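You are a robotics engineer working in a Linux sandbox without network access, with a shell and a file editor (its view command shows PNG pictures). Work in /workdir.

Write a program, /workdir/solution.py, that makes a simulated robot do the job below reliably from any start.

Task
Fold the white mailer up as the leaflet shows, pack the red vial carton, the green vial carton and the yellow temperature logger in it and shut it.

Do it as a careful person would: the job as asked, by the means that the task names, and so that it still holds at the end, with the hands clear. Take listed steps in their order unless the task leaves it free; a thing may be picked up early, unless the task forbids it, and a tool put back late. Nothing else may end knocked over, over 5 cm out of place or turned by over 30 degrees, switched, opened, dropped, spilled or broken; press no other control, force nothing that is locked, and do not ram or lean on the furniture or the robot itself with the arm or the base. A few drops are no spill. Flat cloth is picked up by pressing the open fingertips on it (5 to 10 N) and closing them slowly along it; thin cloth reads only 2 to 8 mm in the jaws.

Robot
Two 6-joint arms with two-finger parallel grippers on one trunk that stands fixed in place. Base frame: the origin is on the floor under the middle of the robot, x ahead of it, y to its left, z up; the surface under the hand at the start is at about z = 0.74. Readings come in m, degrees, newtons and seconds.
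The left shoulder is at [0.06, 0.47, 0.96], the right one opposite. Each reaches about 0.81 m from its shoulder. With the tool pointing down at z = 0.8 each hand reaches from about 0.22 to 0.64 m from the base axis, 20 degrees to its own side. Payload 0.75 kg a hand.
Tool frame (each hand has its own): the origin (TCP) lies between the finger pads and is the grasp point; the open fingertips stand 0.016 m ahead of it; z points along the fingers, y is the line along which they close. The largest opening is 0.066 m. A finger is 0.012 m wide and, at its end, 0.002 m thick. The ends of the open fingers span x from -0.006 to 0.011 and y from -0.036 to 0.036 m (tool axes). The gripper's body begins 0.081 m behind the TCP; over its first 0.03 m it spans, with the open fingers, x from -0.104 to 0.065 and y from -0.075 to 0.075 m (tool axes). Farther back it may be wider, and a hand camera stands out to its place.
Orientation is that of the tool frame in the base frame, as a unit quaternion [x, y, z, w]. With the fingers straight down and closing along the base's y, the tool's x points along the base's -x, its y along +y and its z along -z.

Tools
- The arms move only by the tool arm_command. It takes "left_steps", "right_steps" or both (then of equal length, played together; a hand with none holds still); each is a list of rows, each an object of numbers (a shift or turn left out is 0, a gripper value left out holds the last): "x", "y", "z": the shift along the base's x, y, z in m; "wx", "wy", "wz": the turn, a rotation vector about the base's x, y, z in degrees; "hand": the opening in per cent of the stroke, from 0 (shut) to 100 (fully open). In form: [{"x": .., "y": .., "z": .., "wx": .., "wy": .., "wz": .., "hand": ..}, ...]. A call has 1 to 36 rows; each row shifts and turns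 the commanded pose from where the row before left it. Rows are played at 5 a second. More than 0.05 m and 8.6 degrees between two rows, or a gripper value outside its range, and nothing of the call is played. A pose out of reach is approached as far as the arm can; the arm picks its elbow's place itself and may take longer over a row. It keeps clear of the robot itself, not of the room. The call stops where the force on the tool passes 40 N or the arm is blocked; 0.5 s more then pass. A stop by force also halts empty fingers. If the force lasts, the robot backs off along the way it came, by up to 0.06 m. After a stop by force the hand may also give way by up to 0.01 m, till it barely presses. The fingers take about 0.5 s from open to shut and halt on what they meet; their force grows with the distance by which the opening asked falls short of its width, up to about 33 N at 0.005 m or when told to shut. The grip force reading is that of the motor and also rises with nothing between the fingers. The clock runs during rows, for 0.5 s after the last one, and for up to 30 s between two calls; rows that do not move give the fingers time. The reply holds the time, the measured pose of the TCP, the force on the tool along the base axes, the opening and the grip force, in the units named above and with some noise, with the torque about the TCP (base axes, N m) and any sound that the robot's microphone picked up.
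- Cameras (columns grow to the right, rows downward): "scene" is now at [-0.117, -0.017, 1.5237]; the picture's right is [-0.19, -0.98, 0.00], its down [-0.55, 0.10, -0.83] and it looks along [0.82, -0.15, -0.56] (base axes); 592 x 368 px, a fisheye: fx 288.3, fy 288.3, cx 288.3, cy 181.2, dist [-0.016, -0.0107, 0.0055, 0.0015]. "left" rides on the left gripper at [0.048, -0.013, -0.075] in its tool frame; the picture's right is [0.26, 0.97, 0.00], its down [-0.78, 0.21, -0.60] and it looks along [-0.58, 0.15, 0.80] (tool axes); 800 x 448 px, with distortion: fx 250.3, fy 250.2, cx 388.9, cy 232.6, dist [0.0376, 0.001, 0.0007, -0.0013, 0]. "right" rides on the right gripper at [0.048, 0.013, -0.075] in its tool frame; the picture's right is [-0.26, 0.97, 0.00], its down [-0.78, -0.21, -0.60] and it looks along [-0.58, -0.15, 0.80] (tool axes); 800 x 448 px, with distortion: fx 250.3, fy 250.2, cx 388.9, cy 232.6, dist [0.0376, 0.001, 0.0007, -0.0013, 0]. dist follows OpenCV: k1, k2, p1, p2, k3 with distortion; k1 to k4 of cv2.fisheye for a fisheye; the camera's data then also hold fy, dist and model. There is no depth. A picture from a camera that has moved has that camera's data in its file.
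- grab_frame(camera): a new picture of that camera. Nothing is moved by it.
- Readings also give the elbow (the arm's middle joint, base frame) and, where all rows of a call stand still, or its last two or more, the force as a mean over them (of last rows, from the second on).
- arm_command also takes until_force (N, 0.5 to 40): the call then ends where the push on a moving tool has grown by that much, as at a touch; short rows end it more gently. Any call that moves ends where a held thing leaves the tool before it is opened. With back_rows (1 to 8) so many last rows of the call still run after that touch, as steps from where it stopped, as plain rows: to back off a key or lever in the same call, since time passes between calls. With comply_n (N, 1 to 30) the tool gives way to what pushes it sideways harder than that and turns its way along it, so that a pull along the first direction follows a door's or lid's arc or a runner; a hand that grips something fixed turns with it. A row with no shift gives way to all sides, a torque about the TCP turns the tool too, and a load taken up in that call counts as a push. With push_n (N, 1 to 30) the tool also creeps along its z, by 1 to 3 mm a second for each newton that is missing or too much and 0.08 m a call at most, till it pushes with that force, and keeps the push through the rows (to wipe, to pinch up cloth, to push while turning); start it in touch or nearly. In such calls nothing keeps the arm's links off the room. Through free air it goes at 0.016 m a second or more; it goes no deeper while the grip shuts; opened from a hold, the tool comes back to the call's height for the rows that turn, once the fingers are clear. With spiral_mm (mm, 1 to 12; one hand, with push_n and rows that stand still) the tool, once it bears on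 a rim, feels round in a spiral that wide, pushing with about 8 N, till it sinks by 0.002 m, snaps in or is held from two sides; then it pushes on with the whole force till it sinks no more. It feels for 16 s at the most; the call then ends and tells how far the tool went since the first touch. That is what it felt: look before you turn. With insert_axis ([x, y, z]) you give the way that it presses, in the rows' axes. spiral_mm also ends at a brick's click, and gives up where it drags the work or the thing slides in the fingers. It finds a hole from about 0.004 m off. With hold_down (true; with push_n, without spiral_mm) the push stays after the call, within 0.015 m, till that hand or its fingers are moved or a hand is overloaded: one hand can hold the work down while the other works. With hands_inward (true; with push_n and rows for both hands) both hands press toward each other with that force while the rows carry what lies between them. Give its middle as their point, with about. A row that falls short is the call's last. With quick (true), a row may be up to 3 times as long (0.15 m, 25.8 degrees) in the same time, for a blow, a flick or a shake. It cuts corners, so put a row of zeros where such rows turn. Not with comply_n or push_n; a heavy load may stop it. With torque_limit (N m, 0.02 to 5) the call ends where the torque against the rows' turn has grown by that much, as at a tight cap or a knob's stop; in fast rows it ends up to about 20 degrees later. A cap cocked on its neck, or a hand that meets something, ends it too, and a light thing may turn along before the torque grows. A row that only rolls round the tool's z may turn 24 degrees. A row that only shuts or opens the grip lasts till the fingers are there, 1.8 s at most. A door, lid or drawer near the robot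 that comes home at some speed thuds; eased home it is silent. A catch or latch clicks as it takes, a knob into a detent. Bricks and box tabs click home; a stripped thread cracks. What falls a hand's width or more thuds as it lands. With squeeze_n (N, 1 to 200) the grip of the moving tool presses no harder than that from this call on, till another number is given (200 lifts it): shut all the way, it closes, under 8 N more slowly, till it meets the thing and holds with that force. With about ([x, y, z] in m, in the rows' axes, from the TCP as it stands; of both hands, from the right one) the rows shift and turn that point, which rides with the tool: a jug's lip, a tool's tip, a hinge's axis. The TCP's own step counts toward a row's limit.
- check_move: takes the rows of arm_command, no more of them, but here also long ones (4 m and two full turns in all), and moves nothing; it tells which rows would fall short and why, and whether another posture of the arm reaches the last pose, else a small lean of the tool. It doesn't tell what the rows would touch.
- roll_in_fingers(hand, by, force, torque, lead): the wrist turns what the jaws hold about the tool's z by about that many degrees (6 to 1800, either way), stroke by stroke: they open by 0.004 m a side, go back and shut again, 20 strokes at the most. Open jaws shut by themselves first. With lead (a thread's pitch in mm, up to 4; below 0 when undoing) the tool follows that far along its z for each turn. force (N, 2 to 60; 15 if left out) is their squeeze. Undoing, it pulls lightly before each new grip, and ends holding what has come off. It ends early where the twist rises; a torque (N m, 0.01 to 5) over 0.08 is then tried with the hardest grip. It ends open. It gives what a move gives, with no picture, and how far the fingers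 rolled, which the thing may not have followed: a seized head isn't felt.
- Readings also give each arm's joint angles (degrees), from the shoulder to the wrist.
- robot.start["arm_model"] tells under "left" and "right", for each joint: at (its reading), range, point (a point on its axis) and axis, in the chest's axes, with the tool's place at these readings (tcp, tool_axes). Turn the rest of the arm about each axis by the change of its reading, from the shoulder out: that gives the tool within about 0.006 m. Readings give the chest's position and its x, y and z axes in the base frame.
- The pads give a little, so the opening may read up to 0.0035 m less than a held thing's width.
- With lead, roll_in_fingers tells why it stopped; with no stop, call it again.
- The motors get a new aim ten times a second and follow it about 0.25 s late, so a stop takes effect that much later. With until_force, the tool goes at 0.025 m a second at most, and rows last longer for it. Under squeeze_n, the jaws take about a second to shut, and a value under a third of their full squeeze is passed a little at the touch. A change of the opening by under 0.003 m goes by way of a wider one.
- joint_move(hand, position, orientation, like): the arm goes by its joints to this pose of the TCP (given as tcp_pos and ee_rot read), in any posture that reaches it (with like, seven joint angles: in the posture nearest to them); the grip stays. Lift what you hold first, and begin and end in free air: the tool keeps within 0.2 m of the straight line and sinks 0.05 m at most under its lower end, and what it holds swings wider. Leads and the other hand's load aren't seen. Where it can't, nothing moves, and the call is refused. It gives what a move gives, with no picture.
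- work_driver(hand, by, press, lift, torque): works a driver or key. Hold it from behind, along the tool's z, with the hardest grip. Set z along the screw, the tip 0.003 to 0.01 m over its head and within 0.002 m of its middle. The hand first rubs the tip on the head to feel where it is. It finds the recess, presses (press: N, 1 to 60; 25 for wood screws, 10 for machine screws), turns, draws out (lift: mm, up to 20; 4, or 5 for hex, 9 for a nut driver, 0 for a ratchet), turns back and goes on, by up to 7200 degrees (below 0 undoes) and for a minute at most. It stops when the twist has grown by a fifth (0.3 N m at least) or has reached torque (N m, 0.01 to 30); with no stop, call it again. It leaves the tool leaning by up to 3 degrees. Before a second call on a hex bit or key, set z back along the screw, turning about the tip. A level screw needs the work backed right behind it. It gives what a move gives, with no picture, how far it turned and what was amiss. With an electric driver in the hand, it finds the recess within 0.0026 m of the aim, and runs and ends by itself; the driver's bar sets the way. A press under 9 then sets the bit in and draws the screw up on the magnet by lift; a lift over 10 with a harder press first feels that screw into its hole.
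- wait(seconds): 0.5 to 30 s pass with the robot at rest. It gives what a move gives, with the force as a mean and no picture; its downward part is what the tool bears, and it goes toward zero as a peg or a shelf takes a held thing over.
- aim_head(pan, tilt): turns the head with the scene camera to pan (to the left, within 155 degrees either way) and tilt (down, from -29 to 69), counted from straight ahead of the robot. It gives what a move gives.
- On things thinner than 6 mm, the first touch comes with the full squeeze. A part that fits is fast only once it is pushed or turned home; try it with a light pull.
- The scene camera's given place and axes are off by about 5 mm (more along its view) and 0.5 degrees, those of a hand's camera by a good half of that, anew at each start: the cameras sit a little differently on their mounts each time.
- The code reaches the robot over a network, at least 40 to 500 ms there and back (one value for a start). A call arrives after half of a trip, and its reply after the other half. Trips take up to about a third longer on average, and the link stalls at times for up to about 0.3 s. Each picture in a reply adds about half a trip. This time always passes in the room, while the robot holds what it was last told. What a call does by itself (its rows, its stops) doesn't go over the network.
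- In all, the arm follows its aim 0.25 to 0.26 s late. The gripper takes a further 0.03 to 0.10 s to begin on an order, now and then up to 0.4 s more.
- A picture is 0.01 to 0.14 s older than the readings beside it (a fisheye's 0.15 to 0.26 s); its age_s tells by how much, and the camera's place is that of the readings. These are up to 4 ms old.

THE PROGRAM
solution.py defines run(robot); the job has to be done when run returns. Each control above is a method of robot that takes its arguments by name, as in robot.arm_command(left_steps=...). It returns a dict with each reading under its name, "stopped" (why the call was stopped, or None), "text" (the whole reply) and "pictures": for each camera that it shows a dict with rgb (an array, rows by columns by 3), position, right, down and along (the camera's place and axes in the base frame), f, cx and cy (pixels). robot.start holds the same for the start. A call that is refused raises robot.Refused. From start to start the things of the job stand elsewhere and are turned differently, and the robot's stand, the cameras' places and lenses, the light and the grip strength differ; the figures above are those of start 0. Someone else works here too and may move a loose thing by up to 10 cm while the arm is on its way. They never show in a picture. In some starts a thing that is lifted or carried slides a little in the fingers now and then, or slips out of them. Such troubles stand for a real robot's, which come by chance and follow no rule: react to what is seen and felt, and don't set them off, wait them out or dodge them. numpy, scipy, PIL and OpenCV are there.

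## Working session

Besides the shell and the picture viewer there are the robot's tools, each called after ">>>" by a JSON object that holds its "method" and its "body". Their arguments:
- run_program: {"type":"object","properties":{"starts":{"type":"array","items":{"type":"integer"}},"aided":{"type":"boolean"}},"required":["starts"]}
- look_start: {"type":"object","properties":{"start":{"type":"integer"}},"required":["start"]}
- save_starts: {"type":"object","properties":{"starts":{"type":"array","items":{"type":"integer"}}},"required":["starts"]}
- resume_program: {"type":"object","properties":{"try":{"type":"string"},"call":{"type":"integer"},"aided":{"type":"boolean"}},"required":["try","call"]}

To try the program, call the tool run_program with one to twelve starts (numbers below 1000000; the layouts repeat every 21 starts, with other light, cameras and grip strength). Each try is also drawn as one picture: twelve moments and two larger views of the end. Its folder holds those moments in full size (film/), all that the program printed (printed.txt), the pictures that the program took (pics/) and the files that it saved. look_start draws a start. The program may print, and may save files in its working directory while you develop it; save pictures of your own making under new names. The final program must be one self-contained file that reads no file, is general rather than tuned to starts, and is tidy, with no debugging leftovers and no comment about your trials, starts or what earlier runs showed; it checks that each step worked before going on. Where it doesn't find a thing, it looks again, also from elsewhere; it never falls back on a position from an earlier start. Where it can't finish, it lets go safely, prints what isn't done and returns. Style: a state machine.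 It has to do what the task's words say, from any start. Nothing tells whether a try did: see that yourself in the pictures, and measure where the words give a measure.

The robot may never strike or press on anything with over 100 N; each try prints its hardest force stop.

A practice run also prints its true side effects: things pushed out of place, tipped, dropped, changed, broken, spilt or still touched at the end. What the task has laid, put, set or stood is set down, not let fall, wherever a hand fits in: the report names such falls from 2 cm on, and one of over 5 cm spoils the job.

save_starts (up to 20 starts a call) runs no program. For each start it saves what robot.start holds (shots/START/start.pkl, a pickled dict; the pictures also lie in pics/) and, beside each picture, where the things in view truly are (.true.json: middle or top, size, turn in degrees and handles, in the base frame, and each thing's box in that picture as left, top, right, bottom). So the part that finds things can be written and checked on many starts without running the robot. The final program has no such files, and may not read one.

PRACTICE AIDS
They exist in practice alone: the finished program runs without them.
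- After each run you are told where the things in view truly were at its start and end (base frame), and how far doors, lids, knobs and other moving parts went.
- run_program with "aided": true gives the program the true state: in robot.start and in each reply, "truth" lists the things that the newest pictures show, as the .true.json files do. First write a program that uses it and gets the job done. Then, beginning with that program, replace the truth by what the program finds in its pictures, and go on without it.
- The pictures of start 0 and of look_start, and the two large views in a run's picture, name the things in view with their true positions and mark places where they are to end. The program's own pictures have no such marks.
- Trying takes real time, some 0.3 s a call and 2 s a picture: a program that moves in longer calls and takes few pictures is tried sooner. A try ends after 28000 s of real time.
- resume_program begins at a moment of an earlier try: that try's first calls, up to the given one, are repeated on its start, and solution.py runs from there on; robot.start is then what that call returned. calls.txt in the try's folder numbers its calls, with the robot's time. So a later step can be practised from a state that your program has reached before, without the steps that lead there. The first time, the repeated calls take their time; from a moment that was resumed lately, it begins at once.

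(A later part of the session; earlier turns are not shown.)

```bash
cd /workdir && cat dev/job0.py dev/job.py dev/e4.py dev/debug.py
```

```text
def mm(*p):
    return np.array(p, float) / 1000


def pose(p, along, closing, camera=(-1, 0, 0.3), span=0.0):
    """Fingertip pose with the camera on the side nearest to a direction.

    With span (the jaws' opening), p is the end of one pad and the other lies that far along closing."""
    T = aim(p, along, closing) @ shift(0, span / 2, 0)
    return T if T[:3, 0] @ camera > 0 else T @ turn((0, 0, 1), 180)


def park(hand):
    return aim((0.33, hand.sign * 0.36, 1.02), (0, 0, -1), (0, 1, 0))

def survey(rig):
    for hand in rig.hands.values():
        rig.jump(hand, hand.joints_for(park(hand), hand.q)[0])
    rig.take(rig.robot.aim_head(pan=0, tilt=48))
    box = find_blank(rig.look())
    print('blank', box[:3, 3] * 1e3, yaw_of(box))
    seen = []
    for hand in rig.hands.values():
        s = hand.sign
        c = box[:3, 3]
        for k, (p, lean, roll) in enumerate((((0.02, 0.10, 0.15), (-0.35, -0.35), 0), ((0.0, 0.10, 0.10), (0, -0.35), 70), ((0.0, 0.06, 0.08), (0, -0.8), 0))):
            along = (lean[0], s * lean[1], -1)
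            rig.move({hand: aim(c + np.array(p) * (1, s, 1), along, (0, 1, 0)) @ turn((0, 0, 1), s * roll)}, speed=0.2, spin=38)
            view = rig.look(hand)
            if k == 0:
                hand.mount_read = inv(hand.tcp) @ view.reported
                hand.mount, _, n = fit_mount(view, hand.mount_read, hand.width)
                view.pose = hand.camera(view.q)
            fit = sight_blank(view, box)
            if fit:
                seen.append((view, *fit))
                box, rms = calibrate(list(rig.hands.values()), seen, box)
            print(hand.side, fit is not None, rms, box[:3, 3] * 1e3, yaw_of(box))
        rig.move({hand: aim(c + (0, s * 0.22, 0.14), (0, -s * 0.5, -1), (0, 1, 0))}, speed=0.2)
    rig.box = box

def true_box(rig):
    """dev only: box pose from the truth of the last picture."""
    T = {t['name'].replace('white mailer ', ''): t for t in rig.last_truth}
    ang = {n: t['now'] for n, t in TRUTH.items() if 'now' in t}
    ang = {NAMES[n]: a for n, a in ang.items() if n in NAMES}
    A, Bp = [], []
    for n, t in T.items():
        m = 'floor' if n == 'white mailer' else NAMES.get(n)
        if m in CENTRES and 'centre' in t:
            A.append(apply(folded(m, ang), np.r_[CENTRES[m], 0.0015])[:2]); Bp.append(t['centre'][:2])
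    A, Bp = np.array(A), np.array(Bp)
    a, b = A - A.mean(0), Bp - Bp.mean(0)
    yaw = np.degrees(np.arctan2((a[:, 0] * b[:, 1] - a[:, 1] * b[:, 0]).sum(), (a * b).sum()))
    c = Bp.mean(0) - turn((0, 0, 1), yaw)[:2, :2] @ A.mean(0)
    return on_table(*c, yaw)
NAMES = {'front wall': 'front', 'back wall': 'back', 'lid': 'lid', 'tuck flap': 'tuck'}
CENTRES = {'floor': (0, 0), 'front': (-0.0855, 0), 'back': (0.0855, 0), 'lid': (0.170, 0)}
for s_, n_ in ((1, 'left'), (-1, 'right')):
    NAMES.update({n_ + ' ' + a: n_ + ' ' + b for a, b in (('front ear', 'front ear'), ('back ear', 'back ear'), ('outer wall', 'outer'), ('wall top', 'top'), ('inner wall', 'inner'), ('lid wing', 'wing'))})
    CENTRES.update({n_ + ' outer': (0, s_ * 0.1247), n_ + ' top': (0, s_ * 0.1597), n_ + ' inner': (0, s_ * 0.1935)})
def sync(rig, cam=None):
    rig.look(cam); B = true_box(rig); d = inv(rig.box) @ B
    print(f'   box {B[:2,3]*1e3} {yaw_of(B):.1f} moved {d[:2,3]*1e3} {yaw_of(d):.1f}', angles_now(rig).split('|')[0])
    rig.box = B

def drag(rig, goal):
    """Presses both hands on the blank and slides it to a goal."""
    both, carry = list(rig.hands.values()), goal @ inv(rig.box)
    x, y = max(rig.box[0, 3], 0.27), rig.box[1, 3]
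    at = lambda h, p, z: pose((p[0], p[1], TABLE + z), (0.1, -0.5 * h.sign, -1), (0, 1, 0))
    begin = {h: np.array([x, y + 0.085 * h.sign, TABLE]) for h in both}
    end = {h: apply(carry, begin[h]) for h in both}
    rig.move({h: at(h, begin[h], 0.04) for h in both}, opening={h: 0 for h in both})
    rig.move({h: at(h, begin[h], 0.0045) for h in both}, speed=0.06, settle=1)
    rig.move({h: at(h, begin[h], 0.004) for h in both}, speed=0.003, push={h: (0, 0, -3) for h in both})
    push = {h: 2.5 * unit(end[h] - begin[h] + 1e-6) + (0, 0, -3) for h in both}
    rig.move({h: at(h, end[h], 0.004) for h in both}, speed=0.04, push=push)
    print('short', [(end[h] - h.tip[:3, 3]) * 1e3 for h in both], [h.force for h in both])
    rig.move({h: shift(0, 0, 0.003) @ h.tip for h in both})
    rig.move({h: at(h, end[h], 0.05) for h in both}, speed=0.08)
    rig.box = goal

def hold(rig, hand, p, along, width=0.05, force=9):
    """Presses the card down with both fingertips."""
    at = lambda z: rig.box @ pose(mm(*p, z), along, cross(along, (0, 0, 1)), camera=(0, 0, 1))
    rig.move({hand: at(40)}, opening={hand: width}, speed=0.15, spin=40)
    rig.move({hand: at(5.5)}, speed=0.06, settle=1)
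    rig.move({hand: at(5)}, speed=0.001, push={hand: (0, 0, -force)})

def let_go(rig, hand, up=0.06):
    rig.move({hand: hand.aimed}, push={})
    rig.move({hand: shift(0, 0, up) @ hand.aimed}, speed=0.1)

def lift_edge(rig, hand, hinge, out, length, to=50, force=7, lean=0.3, rows=5, inward=0.0, probe=None):
    """Lifts a flat flap by the friction of one pad on its edge. hinge: a point of the crease; out: toward the edge."""
    B, out, up = rig.box, np.array(out, float), np.array([0, 0, 1.0])
    def at(degrees, r):
        a = np.radians(degrees)
        return B @ pose(hinge + r * (np.cos(a) * out + np.sin(a) * up), -lean * out - up, up - out, span=STROKE)
    def load(degrees):
        a = np.radians(degrees)
        ray, tangent = np.cos(a) * out + np.sin(a) * up, np.cos(a) * up - np.sin(a) * out
        return B[:3, :3] @ (1.5 * min(1, degrees / 10) * tangent - force * ray)
    rig.move({hand: shift(0, 0, 0.02) @ at(0, length + 0.008)}, opening={hand: STROKE}, speed=0.15, spin=40)
    rig.move({hand: at(0, length + 0.006)}, speed=0.04, settle=2)
    steps = [(at(0, length + 0.002), (0, 0, -1.5)), (at(0, length - 0.002), (0, 0, -1.5)), (at(0, length - 0.002), load(0) / 2 + (0, 0, -1)), (at(0, length - 0.002), load(0))]
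    rig.follow(hand, steps)
    print('   load', fing(rig, hand), hand.force, [h.force for h in rig.hands.values() if h is not hand], end='')
    rig.follow(hand, [(at(t * to, length - 0.002 - t * inward), load(t * to)) for t in np.arange(1, rows + 1) / rows])
    print(' top', fing(rig, hand), hand.force, [h.force for h in rig.hands.values() if h is not hand])
    if probe: probe()
    rig.move({hand: frame(B[:3, :3] @ out * 0.035) @ at(to, length)}, speed=0.05)
def fing(rig,h):
    P=[(inv(rig.box)@h.tip@shift(0,s*h.width/2,0))[:3,3]*1e3 for s in(-1,1)]
    return min(P,key=lambda p:p[2])


# ---------------------------------------------------------------- handling the card

UP = np.array([0, 0, 1.0])


def hold(rig, hand, p, along, closing, camera, width=0.05, force=10):
    """Presses the card down with both fingertips."""
    at = lambda z: rig.box @ pose(mm(*p, z), along, closing, camera)
    off = at(40) @ shift(0, 0, -0.05)
    rig.travel(hand, [off, at(40), at(5)], width)
    rig.move({hand: [at(40), at(5.5)]}, speed=0.08, settle=1)
    rig.move({hand: at(5)}, speed=0.001, push={hand: (0, 0, -force)})


def let_go(rig, hand, away):
    rig.move({hand: hand.aimed})
    lifted = shift(0, 0, 0.008) @ hand.aimed
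    rig.move({hand: [lifted, frame(rig.box[:3, :3] @ away) @ lifted]}, speed=0.1)


def pop(rig, hand, hinge, out, length, lean=0.15, force=7, top=45, rows=2, camera=(-1, 0, 0), then=()):
    """Lifts a flat flap by the friction of one pad on its edge. hinge: a point of the crease; out: toward the edge."""
    box, out = rig.box, np.array(out, float)

    def at(degrees, r):
        a = np.radians(degrees)
        return box @ pose(hinge + r * (np.cos(a) * out + np.sin(a) * UP), -lean * out - UP, UP - out, camera, STROKE)

    def load(degrees):
        a = np.radians(degrees)
        ray, tangent = np.cos(a) * out + np.sin(a) * UP, np.cos(a) * UP - np.sin(a) * out
        return box[:3, :3] @ (1.5 * min(1, degrees / 10) * tangent - force * ray)

    above, end = shift(0, 0, 0.09) @ at(0, length + 0.02), at(top + 10, length - 0.01)
    rig.travel(hand, [above, at(0, length), end] + [key[0] for key in then], STROKE)
    down = -1.5 * UP
    for turn_ in range(2):
        rig.move({hand: shift(0, 0, 0.012) @ at(0, length + 0.008)})
        rig.move({hand: at(0, length + 0.006)}, speed=0.04, settle=2)
        rig.follow(hand, [(at(0, length + 0.002), down), (at(0, length - 0.002), down),
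                          (at(0, length - 0.002), load(0) / 2 + down), (at(0, length - 0.002), load(0))])
        steps = [(at(t * top, length - 0.002 - t * 0.003), load(t * top)) for t in np.arange(1, rows + 1) / rows]
        rig.follow(hand, steps + [(end, load(top) / 2), (end, (0, 0, 0))])
        report(rig, 'top', hand, hand)
        if then and turn_:
            return rig.stroke(hand, then, speed=0.06)
        rig.move({hand: at(25, length + 0.015)}, speed=0.07)
    rig.move({hand: above})


def hold_level(rig, hand, p, along, width=0.04, force=10, camera=UP):
    hold(rig, hand, p, along, cross(along, UP), camera, width, force)


def crease_wall(rig, wall, hand, helper):
    """Pinches the raised ear of the front or back wall, lays the wall over on the floor by it and stands it up."""
    s, f, box = hand.sign, 1 if wall == 'back' else -1, rig.box
    along, u = unit((0, -s * 0.72, -0.69)), f * 103

    def at(degrees):
        panel = folded(wall, {wall: degrees})
        normal = unit(cross(panel[:3, 0], along))
        return box @ aim(apply(panel, mm(u, s * 90, 1.5)) + 0.009 * cross(panel[:3, 0], normal), along, normal)

    def under(v, z, width, u=f * 88):
        return box @ frame(mm(u, s * v, z) + width / 2 * unit((0, -s * 0.69, 0.72)), (inv(box) @ at(0))[:3, :3])

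    arc = [at(a) for a in range(0, 181, 10)]
    entry = [under(190, 80, STROKE), under(158, 12, STROKE), under(150, 5, STROKE)]
    away = arc[9] @ shift(0, 0, -0.12)
    rig.travel(hand, entry + arc + arc[:8:-1] + [away], STROKE)
    rig.move({hand: entry[1:]}, speed=0.08, settle=1)
    rig.move({hand: [under(130, 5, STROKE), under(120, 12, STROKE)]}, speed=0.04)
    rig.move({hand: under(104, 4, 0.028, u)}, speed=0.02, opening={hand: 0.028})
    rig.move({hand: arc[0]}, speed=0.008, opening={hand: 0.006})
    rig.grip({hand: 0}); report(rig, f'pinched {hand.width} {np.degrees(hand.q)}', hand, hand)
    let_go(rig, helper, mm(0, -s * 60, 40))
    hold_level(rig, helper, (f * -10, -s * 150), (-0.3, s * 0.55, -0.78), width=0.03)

    def load(degrees):
        return -UP * np.interp(degrees, (0, 60, 120, 170), (0, 0, 4, 14))

    for part in (range(6, 133, 6), (138, 144, 150, 155, 159, 159)):
        rig.follow(hand, [(at(a), load(a)) for a in part]); report(rig, f'{part[-1]} w {hand.width}', hand, None)
    rig.follow(hand, [(at(a), load(a) * max(0, a - 130) / 40) for a in range(150, 89, -6)])
    rig.grip({hand: 0.03})
    rig.move({hand: away})


def pop_ear(rig, wall, hand, helper):
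    s, f = hand.sign, 1 if wall == 'back' else -1
    hold_level(rig, helper, (f * 82, -s * 35), (-0.2, s * 0.3, -1), width=0.03)
    pop(rig, hand, mm(f * 84, s * 90, 0.6), (0, s, 0), 0.049)


def ear_keys(box, wall, s, angle):
    """Keys for folding an ear: the outer finger stays outside the wall while the inner one goes round the crease."""
    f = 1 if wall == 'back' else -1
    panel = box @ folded(wall, {wall: angle})

    def key(v, inner, outer, h=42):
        p = mm(f * (54 + h), s * v, 1.5 + (inner + outer) / 2)
        return panel @ pose(p, (-f * 0.39, -s * 0.92, 0), UP, camera=(-f, 0, 0)), (inner - outer) / 1000, (0, 0, 0)

    return [key(200, -20, -20, 110), key(160, -20, -20, 50), key(122, -20, -20), key(120, 12, -12), key(106, 33, -12),
            key(86, 37, -12), key(68, 28, -12), key(66, 16, -8), key(66, 0, 0), key(66, 0, 0), key(70, 50, -2),
            key(110, 50, -2, 55), key(160, 50, -10, 100)]


def fold_ear(rig, wall, hand, angle):
    keys = ear_keys(rig.box, wall, hand.sign, angle)
    rig.travel(hand, [key[0] for key in keys], 0)
    rig.stroke(hand, keys[1:3], speed=0.08)
    rig.stroke(hand, keys[3:7])
    rig.stroke(hand, keys[7:10])
    rig.stroke(hand, keys[10:], speed=0.07); report(rig, 'off', hand, hand)


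def slide(rig, goal, v):
    """Presses both hands on the side flaps and slides the mailer to a goal."""
    both = list(rig.hands.values())

    def at(hand, box, z):
        return pose(apply(box, mm(0, hand.sign * v, z)), (-0.1, -0.3 * hand.sign, -1), (0, 1, 0))

    for hand in both:
        rig.travel(hand, [at(hand, rig.box, 80), at(hand, rig.box, 3), at(hand, goal, 3)], 0)
    rig.move({h: at(h, rig.box, 5) for h in both}, speed=0.07, settle=1)
    rig.move({h: at(h, rig.box, 4) for h in both}, speed=0.003, push={h: -4 * UP for h in both})
    push = {h: 3 * unit((at(h, goal, 0) - at(h, rig.box, 0))[:3, 3] + 1e-6) - 4 * UP for h in both}
    rig.move({h: at(h, goal, 4) for h in both}, speed=0.04, push=push)
    rig.move({h: shift(0, 0, 0.003) @ h.tip for h in both})
    rig.move({h: at(h, goal, 80) for h in both}, speed=0.1)
    rig.box = goal


def side_key(box, s, v, z, lean, width, toward=0.0, push=(0, 0, 0)):
    """The outer fingertip at (v, z), the hand leaning outward."""
    c, n = np.cos(np.radians(lean)), np.sin(np.radians(lean))
    return (box @ pose(mm(-3, s * v, z), (toward, -s * n, -c), (0, -s * c, n), span=width / 1000), width / 1000,
            box[:3, :3] @ push)


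LIFT = [(180, 35, 15, 66), (160, 55, 22, 60), (130, 78, 28, 45), (99, 86, 28, 45), (130, 100, 28, 45), (175, 130, 28, 45)]
ROLL = [(190, 90, 42, 0), (160, 60, 42, 0), (128, 75, 42, 0), (97, 82, 42, 0), (98, 68, 42, 26), (97, 55, 40, 60),
        (97, 48, 24, 60, 0.1), (97, 34, 15, 55, 0.2), (96, 21, 11, 40, 0.3), (96, 18, 6, 24, 0.33), (95, 18, 0, 10, 0.33), (95, 18, 0, 0, 0.33)]


def roll_side(rig, hand):
    s = hand.sign
    lift, roll = ([side_key(rig.box, s, *key) for key in keys] for keys in (LIFT, ROLL))
    roll[-1] = (roll[-2][0], 0, (0, 0, 0))
    pop(rig, hand, mm(0, s * 163.1, 0.6), (0, s, 0), 0.061, force=8, then=lift)
    sync(rig, hand)
    checkpoint(rig, 'lifted')
    rig.travel(hand, [key[0] for key in roll], 0)
    for part in (roll[1:4], roll[4:6], roll[6:8], roll[8:10], roll[10:]):
        rig.stroke(hand, part); report(rig, f'roll {hand.width}', hand, hand)
def run(robot):
  try:
    rig,_=make_rig(robot); L,R=rig.left,rig.right
    let_go(rig,R,mm(-10,-30,110)); rig.park(R)
    hold(rig,L,(-14,18),(0,0,-1),(0,1,0),(1,0,0),0.055,13)
    fold_ear(rig,'front',R,77)
    fold_ear(rig,'back',R,77); sync(rig,R)
    let_go(rig,L,mm(-10,0,90))
    hold(rig,L,(-14,39),(0,-0.25,-1),(1,0,0),UP,0.025,15); sync(rig)
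    checkpoint(rig,'ears')
    roll_side(rig,R); sync(rig)
    checkpoint(rig,'rolled')
  finally: debug_save()
import pickle
np.set_printoptions(suppress=True, precision=1, linewidth=200)
LOG = []
TRUTH = {}
def debug_view(rig, view, reply):
    name = view.hand.side if view.hand else 'scene'
    rig.last_truth = reply.get('truth') or []
    for t in reply.get('truth') or []:
        TRUTH[t['name'].replace('white mailer ', '')] = dict(t, time=rig.reply['time'])
    LOG.append(dict(cam=name, pic=reply['pictures'][name], pose=view.pose, truth=reply.get('truth'), time=rig.reply['time'],
                    q={s: h.q for s, h in rig.hands.items()}, lead={s: h.lead for s, h in rig.hands.items()}, tip={s: h.tip for s, h in rig.hands.items()},
                    width={s: h.width for s, h in rig.hands.items()}, box=getattr(rig, 'box', None)))
TAKES = []
def debug_take(rig):
    TAKES.append((rig.robot.n, {s: (h.command, h.q, h.force, np.array(rig.reply[s + '_ft_torque']), h.aimed, h.tip, h.push) for s, h in rig.hands.items()}))
def debug_save():
    pickle.dump(LOG, open('log.pkl', 'wb')); pickle.dump(TAKES, open('takes.pkl', 'wb'))
import base64
RESUME = None
class Counted:
    def __init__(s, robot, n=0): s._r = robot; s.n = n; s.start = robot.start; s.Refused = robot.Refused
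    def __getattr__(s, k):
        f = getattr(s._r, k)
        def g(**kw):
            s.n += 1
            r = f(**kw)
            odd = [l for l in r['text'].split('\n') if not l.startswith(('time:', 'left_', 'right_', 'chest ', 'head pan', 'taken', 'left joints allow', 'right joints allow', 'truth', 'stops so far'))]
            if odd: print(f'<{s.n}>', ' / '.join(odd)[:400])
            return r
        return g
import io, types
class _P(pickle.Pickler):
    def persistent_id(s, o):
        if isinstance(o, type) and o.__module__ == Rig.__module__: return o.__name__
        if isinstance(o, Counted): return 'ROBOT'
    def reducer_override(s, o):
        if isinstance(o, View): return (int, ())
        if type(o).__module__ == Rig.__module__ and not isinstance(o, (type, Counted)): return (object.__new__, (type(o),), o.__dict__)
        return NotImplemented
def checkpoint(rig, name, extra=None):
    rig.reply = {k: v for k, v in rig.reply.items() if k != 'pictures'}
    with open(f'ck_{name}.pkl', 'wb') as f: _P(f).dump((rig.robot.n, rig, extra))
    print('CHECKPOINT', name, rig.robot.n, 't', rig.reply['time'])
def make_rig(robot):
    c = Counted(robot)
    if RESUME is None:
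        return Rig(c), None
    class U(pickle.Unpickler):
        def persistent_load(s, n): return c if n == 'ROBOT' else globals()[n]
    c.n, rig, extra = U(io.BytesIO(base64.b64decode(RESUME))).load()
    for h in rig.hands.values(): h.__dict__.setdefault('opening', h.width)
    return rig, extra
def angles_now(rig, *names):
    T = {t['name'].replace('white mailer ', ''): t for t in rig.last_truth}
    s = ' '.join(f"{n}={t['now']:.0f}" for n, t in T.items() if 'now' in t and (abs(t['now']) > 2.5 or n in names)).replace('left ', 'L').replace('right ', 'R').replace(' wall', '').replace('lid wing', 'wing')
    m = T.get('white mailer')
    return s + (f" | box {m['centre'][0]*1e3:.0f} {m['centre'][1]*1e3:.0f} {m['centre'][2]*1e3-741:.0f} {m['yaw']+90:.0f} t{m['tilt']}" if m else '')
def report(rig, tag, hand=None, cam='none'):
    if cam != 'none': rig.look(cam)
    else: rig.last_truth = rig.reply.get('truth') or []
    extra = ''
    if hand: extra = f"tip {(inv(rig.box) @ hand.tip)[:3, 3] * 1e3} off {(inv(rig.box) @ hand.tip - inv(rig.box) @ hand.aimed)[:3, 3] * 1e3} F {hand.force}"
    print(f"[{rig.robot.n}] {tag}", extra, angles_now(rig))
```

```bash
cd /workdir && cat dev/kin.py dev/view.py dev/model.py dev/calib.py
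```

```text
import numpy as np
import cv2
from scipy.ndimage import gaussian_filter, map_coordinates
from scipy.spatial.transform import Rotation

SIDES = ('left', 'right')
JOINTS = [0, 1, 3, 4, 5, 6]          # the readings list a fixed joint too


# ---------------------------------------------------------------- geometry

def unit(v):
    v = np.asarray(v, float)
    return v / np.linalg.norm(v)


def cross(a, b):
    return np.array([a[1] * b[2] - a[2] * b[1], a[2] * b[0] - a[0] * b[2], a[0] * b[1] - a[1] * b[0]])


def rotm(w):
    """Rotation matrix of a rotation vector in radians."""
    return cv2.Rodrigues(np.asarray(w, float).reshape(3, 1))[0]


def rotv(R):
    return Rotation.from_matrix(R[:3, :3]).as_rotvec()


def frame(p=(0, 0, 0), R=None):
    T = np.eye(4)
    T[:3, 3] = p
    if R is not None:
        T[:3, :3] = R
    return T


def inv(T):
    return frame(-T[:3, :3].T @ T[:3, 3], T[:3, :3].T)


def apply(T, P):
    return np.asarray(P, float) @ T[:3, :3].T + T[:3, 3]


def turn(axis, degrees, point=(0, 0, 0)):
    """The motion that turns about an axis through a point."""
    R = rotm(unit(axis) * np.radians(degrees))
    return frame(point - R @ np.asarray(point, float), R)


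def shift(x, y, z):
    return frame((x, y, z))


def blend(A, B, t):
    R = rotm(t * rotv(B[:3, :3] @ A[:3, :3].T)) @ A[:3, :3]
    return frame(A[:3, 3] + t * (B[:3, 3] - A[:3, 3]), R)


def gap(A, B):
    """Distance (m) and angle (degrees) between two poses."""
    return np.linalg.norm(A[:3, 3] - B[:3, 3]), np.degrees(np.linalg.norm(rotv(A[:3, :3] @ B[:3, :3].T)))


class Chain:
    """Kinematics of one arm, from the model that the robot reports."""

    def __init__(self, model, chest):
        self.at = np.radians(np.array(model['at'])[JOINTS])
        self.limits = np.radians(np.array(model['range'])[JOINTS])
        self.points = apply(chest, np.array(model['point'])[JOINTS])
        self.axes = np.array([chest[:3, :3] @ unit(model['axis'][j]) for j in JOINTS])
        self.tool = chest @ frame(model['tcp'], Rotation.from_matrix(np.array(model['tool_axes']).T).as_matrix())

    def links(self, q):
        """Tool pose, and a point on each joint's axis with that axis."""
        R, t, points, axes = np.eye(3), np.zeros(3), [], []
        for p, a, d in zip(self.points, self.axes, q - self.at):
            points.append(R @ p + t)
            axes.append(R @ a)
            R = R @ rotm(a * d)
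            t = points[-1] - R @ p
        return frame(t, R) @ self.tool, np.array(points), np.array(axes)

    def fk(self, q):
        return self.links(q)[0]

    def jacobian(self, q):
        T, points, axes = self.links(q)
        return T, np.vstack([np.cross(axes, T[:3, 3] - points).T, axes.T])

    def ik(self, target, q):
        """Joint angles nearest to q for a tool pose, and what is left of the error (m)."""
        scale = np.array([1, 1, 1, 0.2, 0.2, 0.2])
        for _ in range(60):
            T, J = self.jacobian(q)
            e = np.r_[target[:3, 3] - T[:3, 3], rotv(target[:3, :3] @ T[:3, :3].T)] * scale
            if np.linalg.norm(e) < 2e-5:
                break
            J = J * scale[:, None]
            d = np.linalg.solve(J.T @ J + (1e-6 + 0.01 * e @ e) * np.eye(6), J.T @ e)
            q = np.clip(q + d / max(1, np.abs(d).max() / 0.4), *self.limits.T)
        return q, np.linalg.norm(e)


# ---------------------------------------------------------------- pictures

class View:
    """One picture with its lens and the camera pose that the robot reported."""

    def __init__(self, pic):
        self.rgb = np.asarray(pic['rgb'])
        self.height, self.width = self.rgb.shape[:2]
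        axes = np.array([pic['right'], pic['down'], pic['along']], float).T
        self.reported = frame(pic['position'], Rotation.from_matrix(axes).as_matrix())
        self.pose = self.reported
        self.focal = np.array([pic['f'], pic.get('fy', pic['f'])], float)
        self.centre = np.array([pic['cx'], pic['cy']], float)
        self.dist = np.r_[pic.get('dist', []), np.zeros(5)][:5]
        self.fisheye = pic.get('model') == 'fisheye'
        self.pale = gaussian_filter(self.rgb.min(2).astype(np.float32), 0.7)
        self.bright = gaussian_filter(self.rgb.max(2).astype(np.float32), 0.7)

    def pixels(self, X):
        """Pixels of points given in the camera's frame."""
        z = np.maximum(X[..., 2], 1e-3)
        x, y, k = X[..., 0] / z, X[..., 1] / z, self.dist
        r2 = x * x + y * y
        if self.fisheye:
            r = np.sqrt(r2) + 1e-12
            t = np.arctan(r)
            s = t * (1 + k[0] * t ** 2 + k[1] * t ** 4 + k[2] * t ** 6 + k[3] * t ** 8) / r
            xd, yd = x * s, y * s
        else:
            r2 = np.minimum(r2, 20)
            s = 1 + k[0] * r2 + k[1] * r2 ** 2 + k[4] * r2 ** 3
            xd = x * s + 2 * k[2] * x * y + k[3] * (r2 + 2 * x * x)
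            yd = y * s + k[2] * (r2 + 2 * y * y) + 2 * k[3] * x * y
        return np.stack([xd, yd], -1) * self.focal + self.centre

    def project(self, P):
        return self.pixels(apply(inv(self.pose), P))

    def inside(self, px, margin=3):
        return ((px[..., 0] > margin) & (px[..., 0] < self.width - 1 - margin)
                & (px[..., 1] > margin) & (px[..., 1] < self.height - 1 - margin))

    def rays(self, px):
        """Base-frame directions of pixels."""
        px = np.asarray(px, float).reshape(-1, 1, 2)
        K = np.array([[self.focal[0], 0, self.centre[0]], [0, self.focal[1], self.centre[1]], [0, 0, 1]])
        if self.fisheye:
            xy = cv2.fisheye.undistortPoints(px, K, self.dist[:4].copy())
        else:
            xy = cv2.undistortPoints(px, K, self.dist)
        return np.c_[xy.reshape(-1, 2), np.ones(len(px))] @ self.pose[:3, :3].T

    def on_plane(self, px, z):
        d = self.rays(px)
        return self.pose[:3, 3] + d * ((z - self.pose[2, 3]) / np.minimum(d[:, 2], -1e-3))[:, None]

    def sample(self, image, px):
        return map_coordinates(image, [px[..., 1], px[..., 0]], order=1, mode='nearest')

    def normals(self, X, tangent, outward):
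        """Pixels of edge points (camera frame) and the edges' outward normals in the picture."""
        px = self.pixels(X)
        t = self.pixels(X + 1e-3 * tangent) - px
        n = np.c_[t[:, 1], -t[:, 0]] / (np.linalg.norm(t, axis=1)[:, None] + 1e-9)
        side = ((self.pixels(X + 1e-3 * outward) - px) * n).sum(1)
        return px, n * np.where(side < 0, -1, 1)[:, None]

    def find_steps(self, image, px, n, reach, least, floor=None):
        """Along each normal, the strongest fall of the image (not to below floor): offsets, and which were found."""
        s = np.arange(-reach - 2, reach + 2.1, 0.5)
        line = self.sample(image, px[:, None] + n[:, None] * s[None, :, None])
        fall = line[:, :-4] - line[:, 4:]
        if floor is not None:
            fall = np.where(np.c_[line[:, 8:], np.repeat(line[:, -1:], 4, 1)] > floor, fall, 0)
        k = np.clip(np.argmax(fall, 1), 1, fall.shape[1] - 2)
        i = np.arange(len(k))
        bend = fall[i, k - 1] - 2 * fall[i, k] + fall[i, k + 1]
        fine = 0.25 * (fall[i, k - 1] - fall[i, k + 1]) / np.where(bend < -1e-6, bend, -1e9)
        offset = s[2:-2][k] + np.clip(fine, -0.5, 0.5)
        return offset, (fall[i, k] > least) & (np.abs(offset) < reach) & self.inside(px)


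def sample_edges(segments, spacing):
    """Points, tangents and outward normals along (start, end, outward) segments."""
    P, T, N = [], [], []
    for a, b, out in segments:
        a, b = np.asarray(a, float), np.asarray(b, float)
        n = max(1, int(np.linalg.norm(b - a) / spacing))
        for t in (np.arange(n) + 0.5) / n:
            P.append(a + t * (b - a))
            T.append(unit(b - a))
            N.append(out)
    return np.array(P), np.array(T), np.array(N, float)


def nudged(T, d):
    """A pose shifted by d[:3] and turned by d[3:] about its own origin, along the outer axes."""
    return frame(T[:3, 3] + d[:3], rotm(d[3:]) @ T[:3, :3])


def fit_camera(view, pose, edges, image, reaches, sigma, least, floor=None):
    """Camera pose (in the edges' frame) that lays the model's edges on the picture's.

    Returns the pose, its information matrix, and the number of edge points that agree."""
    P, T, N = edges
    start, prior = pose, np.diag(1 / np.repeat(sigma, 3) ** 2)
    for reach in reaches:
        R = pose[:3, :3]
        X = apply(inv(pose), P)
        px, n = view.normals(X, T @ R, N @ R)
        offset, ok = view.find_steps(image, px, n, reach, least, floor)
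        ok &= X[:, 2] > 0.02
        goal, n, Q = (px + n * offset[:, None])[ok], n[ok], P[ok]

        def misses(camera):
            return ((view.pixels(apply(inv(camera), Q)) - goal) * n).sum(1)

        for _ in range(4):
            r = misses(pose)
            J = np.stack([(misses(nudged(pose, d)) - r) / 1e-5 for d in np.eye(6) * 1e-5], 1)
            scale = 0.2 * reach + 0.1
            w = 1 / (scale ** 2 + r ** 2)
            info = J.T @ (J * w[:, None])
            away = np.r_[pose[:3, 3] - start[:3, 3], rotv(pose @ inv(start))]
            pose = nudged(pose, -np.linalg.solve(info + prior, J.T @ (w * r) + prior @ away))
    return pose, info, int((np.abs(misses(pose)) < 0.8).sum())


def finger_edges(width, shape=None):
    """The outline of both fingertips as the hand's own camera sees it, in the tool frame."""
    far0, far1, near0, near1, pad, back, rise = FINGER if shape is None else shape
    segments = []
    for s in (-1, 1):
        y = width / 2
        segments += [((far0, s * (y + rise), 0.015), (far1, s * (y + pad), -0.012), (-1, 0, 0)),
                     ((near0, s * (y + rise + 0.002), 0.015), (near1, s * (y + back), -0.012), (1, s, 0))]
        segments += [((far0 + 0.002, s * (y + rise), 0.016), (near0 - 0.002, s * (y + rise), 0.016), (0, 0, 1))] * 3
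    return sample_edges(segments, 0.0015)


FINGER = (-0.0018, -0.0111, 0.0085, 0.0144, 0.0026, 0.0124, 0.0002)


def fit_mount(view, mount, width, shape=None):
    """Where the camera sits on its hand, from the fingertips in its picture."""
    edges = P, T, N = finger_edges(width, shape)
    dark = -np.log(view.bright + 10)
    steps = np.arange(-0.009, 0.0091, 0.001)
    trials = np.stack(np.meshgrid(steps, steps, steps[::2]), -1).reshape(-1, 3)
    R = mount[:3, :3]
    X = apply(inv(mount), P)
    n = view.normals(X, T @ R, N @ R)[1]
    px = view.pixels(X[None] - trials[:, None])
    score = np.clip(view.sample(dark, px - 2 * n) - view.sample(dark, px + 2 * n), -0.3, 0.5).mean(1)
    guess = mount @ frame(trials[np.argmax(score)])
    image = -np.minimum(view.bright, 140)
    return fit_camera(view, guess, edges, image, (5, 3, 2), (0.005, np.radians(0.02)), 4)


# ---------------------------------------------------------------- the mailer
# Its frame: origin on the table under the middle of the floor, x toward the lid, y left, z up.

CARD = 0.003
TABLE = 0.74


def mirrored(half):
    return half + [(u, -v) for u, v in reversed(half)]


def build_panels():
    """name -> (parent, a point of the crease, its axis, outline), all as on the flat blank."""
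    table = {'floor': (None, (0, 0), (1, 0), mirrored([(-54, 93), (54, 93)])),
             'front': ('floor', (-54, 0), (0, 1), mirrored([(-117, 90), (-54, 90)])),
             'back': ('floor', (54, 0), (0, -1), mirrored([(54, 90), (117, 90)])),
             'lid': ('back', (117, 0), (0, -1), mirrored([(117, 82), (221.5, 82)])),
             'tuck': ('lid', (221.5, 0), (0, -1),
                      mirrored([(221.5, 77.5), (258, 77.5), (268, 75), (275.5, 67), (277.5, 58)]))}
    ear = [(57, 90), (57, 135), (61, 139), (99.5, 139), (113.5, 114), (115, 90)]
    for s, side in ((1, 'left'), (-1, 'right')):
        for name, parent, v, shape in (
                ('front ear', 'front', 90, [(-u, v) for u, v in reversed(ear)]),
                ('back ear', 'back', 90, ear),
                ('outer', 'floor', 93.2, [(-55, 93.2), (-55, 156.3), (55, 156.3), (55, 93.2)]),
                ('top', side + ' outer', 156.3, [(-51, 156.3), (-51, 163.1), (51, 163.1), (51, 156.3)]),
                ('inner', side + ' top', 163.1, [(-51, 163.1), (-48, 224), (48, 224), (51, 163.1)]),
                ('wing', 'lid', 82, [(120, 82), (125, 98), (135, 111), (148, 124), (164, 135.5), (196, 135.5),
                                     (215, 82)])):
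            table[side + ' ' + name] = (parent, (0, s * v), (s, 0), [(a, s * b) for a, b in shape[::s]])
    return {name: (parent, np.r_[np.array(point) / 1000, CARD / 2], np.r_[axis, 0.0], np.array(shape) / 1000)
            for name, (parent, point, axis, shape) in table.items()}


PANELS = build_panels()


def folded(name, angles):
    """Takes points of a panel from the flat blank to where they are with the creases at these angles."""
    parent, point, axis, _ = PANELS[name]
    if parent is None:
        return np.eye(4)
    return folded(parent, angles) @ turn(axis, angles.get(name, 0), point)


def blank_edges():
    """The flat blank's free edges and its slots."""
    runs = [[(277.5, 0), (277.5, 58), (275.5, 67), (268, 75), (258, 77.5), (224, 77.5)],
            [(214, 85), (196, 135.5), (164, 135.5), (148, 124), (135, 111), (125, 98)],
            [(114.8, 95), (113.5, 114), (99.5, 139), (62, 139)], [(55, 141), (55, 154)],
            [(50.7, 165), (48, 224), (40, 224)], [(14, 224), (-14, 224)], [(-40, 224), (-48, 224), (-50.7, 165)],
            [(-55, 154), (-55, 141)], [(-62, 139), (-99.5, 139), (-113.5, 114), (-114.8, 95)],
            [(-117, 88), (-117, 13)]]
    runs += [[(u - 11.5, 89), (u + 11.5, 89), (u + 11.5, 84), (u - 11.5, 84), (u - 11.5, 89)] for u in (-27.5, 27.5)]
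    segments = []
    for run in runs:
        for a, b in zip(run, run[1:]):
            du, dv = unit(np.subtract(b, a))
            for s in (1, -1):
                segments.append(((a[0] / 1e3, s * a[1] / 1e3, CARD), (b[0] / 1e3, s * b[1] / 1e3, CARD),
                                 (dv, -s * du, 0)))
    return sample_edges(segments, 0.004)


BLANK_EDGES = blank_edges()


def on_table(x, y, yaw, z=TABLE):
    return shift(x, y, z) @ turn((0, 0, 1), yaw)


def yaw_of(T):
    return np.degrees(np.arctan2(T[1, 0], T[0, 0]))


def find_blank(view):
    """Rough place of the flat blank in a picture, by laying its shape over the table's plane; or None."""
    cell = 0.004
    x, y = np.arange(-0.1, 0.85, cell), np.arange(-0.6, 0.6, cell)
    X, Y = np.meshgrid(x, y, indexing='ij')
    px = view.project(np.stack([X, Y, np.full_like(X, TABLE)], -1))
    grey = np.where(view.inside(px), view.sample(view.pale, px), 0)
    desk = grey[(X > 0.25) & (X < 0.62) & (np.abs(Y) < 0.45) & (grey > 0)]
    low, high = np.percentile(desk, [35, 93])
    white = np.where(grey > (low + high) / 2, 1, np.where(grey > 0.65 * low, -1, 0)).astype(np.float32)
    half, best = 76, (0, None)
    for yaw in range(-90, 91, 3):
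        R = turn((0, 0, 1), yaw)[:2, :2]
        shape = np.zeros((2 * half + 1,) * 2, np.uint8)
        for panel in PANELS.values():
            cv2.fillPoly(shape, [np.round((panel[3] @ R.T)[:, ::-1] / cell + half).astype(np.int32)], 1)
        kernel = 2.0 * shape - cv2.dilate(shape, np.ones((11, 11), np.uint8))
        score = cv2.filter2D(white, -1, kernel.astype(np.float32), borderType=cv2.BORDER_CONSTANT)
        i, j = np.unravel_index(np.argmax(score), score.shape)
        if score[i, j] / np.abs(kernel).sum() > best[0]:
            best = (score[i, j] / np.abs(kernel).sum(), on_table(x[i], y[j], yaw))
    return best[1] if best[0] > 0.4 else None


# ---------------------------------------------------------------- calibration on the flat blank

def sight_blank(view, box, wide=True):
    """Fits the flat blank in a hand's picture. Returns the camera's pose in its frame and the fit's weight."""
    floor = 0.55 * np.median(view.pale[view.pale > 45])
    reaches = (30, 20, 12, 8, 5, 3, 3) if wide else (10, 6, 4, 3, 3)
    pose, info, count = fit_camera(view, inv(box) @ view.pose, BLANK_EDGES, view.pale, reaches,
                                   (0.006, np.radians(1.5)), 14, min(floor, 48))
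    return (pose, info) if count > 90 else None


def calibrate(hands, sightings, box):
    """Finds the arms' errors and the blank's place that agree best with all sightings."""
    from_x = lambda x: shift(0, 0, x[3]) @ box @ shift(x[0], x[1], 0) @ turn((0, 0, 1), np.degrees(x[2]))
    size = len(ERROR_SIGMA)
    play = np.diag(np.r_[[0.0007] * 3, [np.radians(0.15)] * 3] ** 2)
    weights = [np.linalg.cholesky(np.linalg.inv(4 * np.linalg.inv(info) + play)).T for _, _, info in sightings]

    def residuals(x):
        errors = {hand: x[4 + size * i:4 + size * (i + 1)] for i, hand in enumerate(hands)}
        out = [x[:4] / (0.05, 0.05, 0.2, 0.002)] + [e / ERROR_SIGMA for e in errors.values()]
        for (view, pose, _), weight in zip(sightings, weights):
            model = inv(from_x(x)) @ view.hand.camera(view.q, errors[view.hand])
            out.append(weight @ np.r_[model[:3, 3] - pose[:3, 3], rotv(model @ inv(pose))])
        return np.concatenate(out)

    x = np.r_[np.zeros(4), np.concatenate([hand.error for hand in hands])]
    for _ in range(3):
        r = residuals(x)
        J = np.stack([(residuals(x + d) - r) / 1e-5 for d in np.eye(len(x)) * 1e-5], 1)
        w = 1 / np.sqrt(1 + (r / 3) ** 2)
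        x = x - np.linalg.lstsq(J * w[:, None], r * w, rcond=None)[0]
    for i, hand in enumerate(hands):
        hand.error = x[4 + size * i:4 + size * (i + 1)]
    return from_x(x), float(np.sqrt(np.mean(residuals(x) ** 2)))
```

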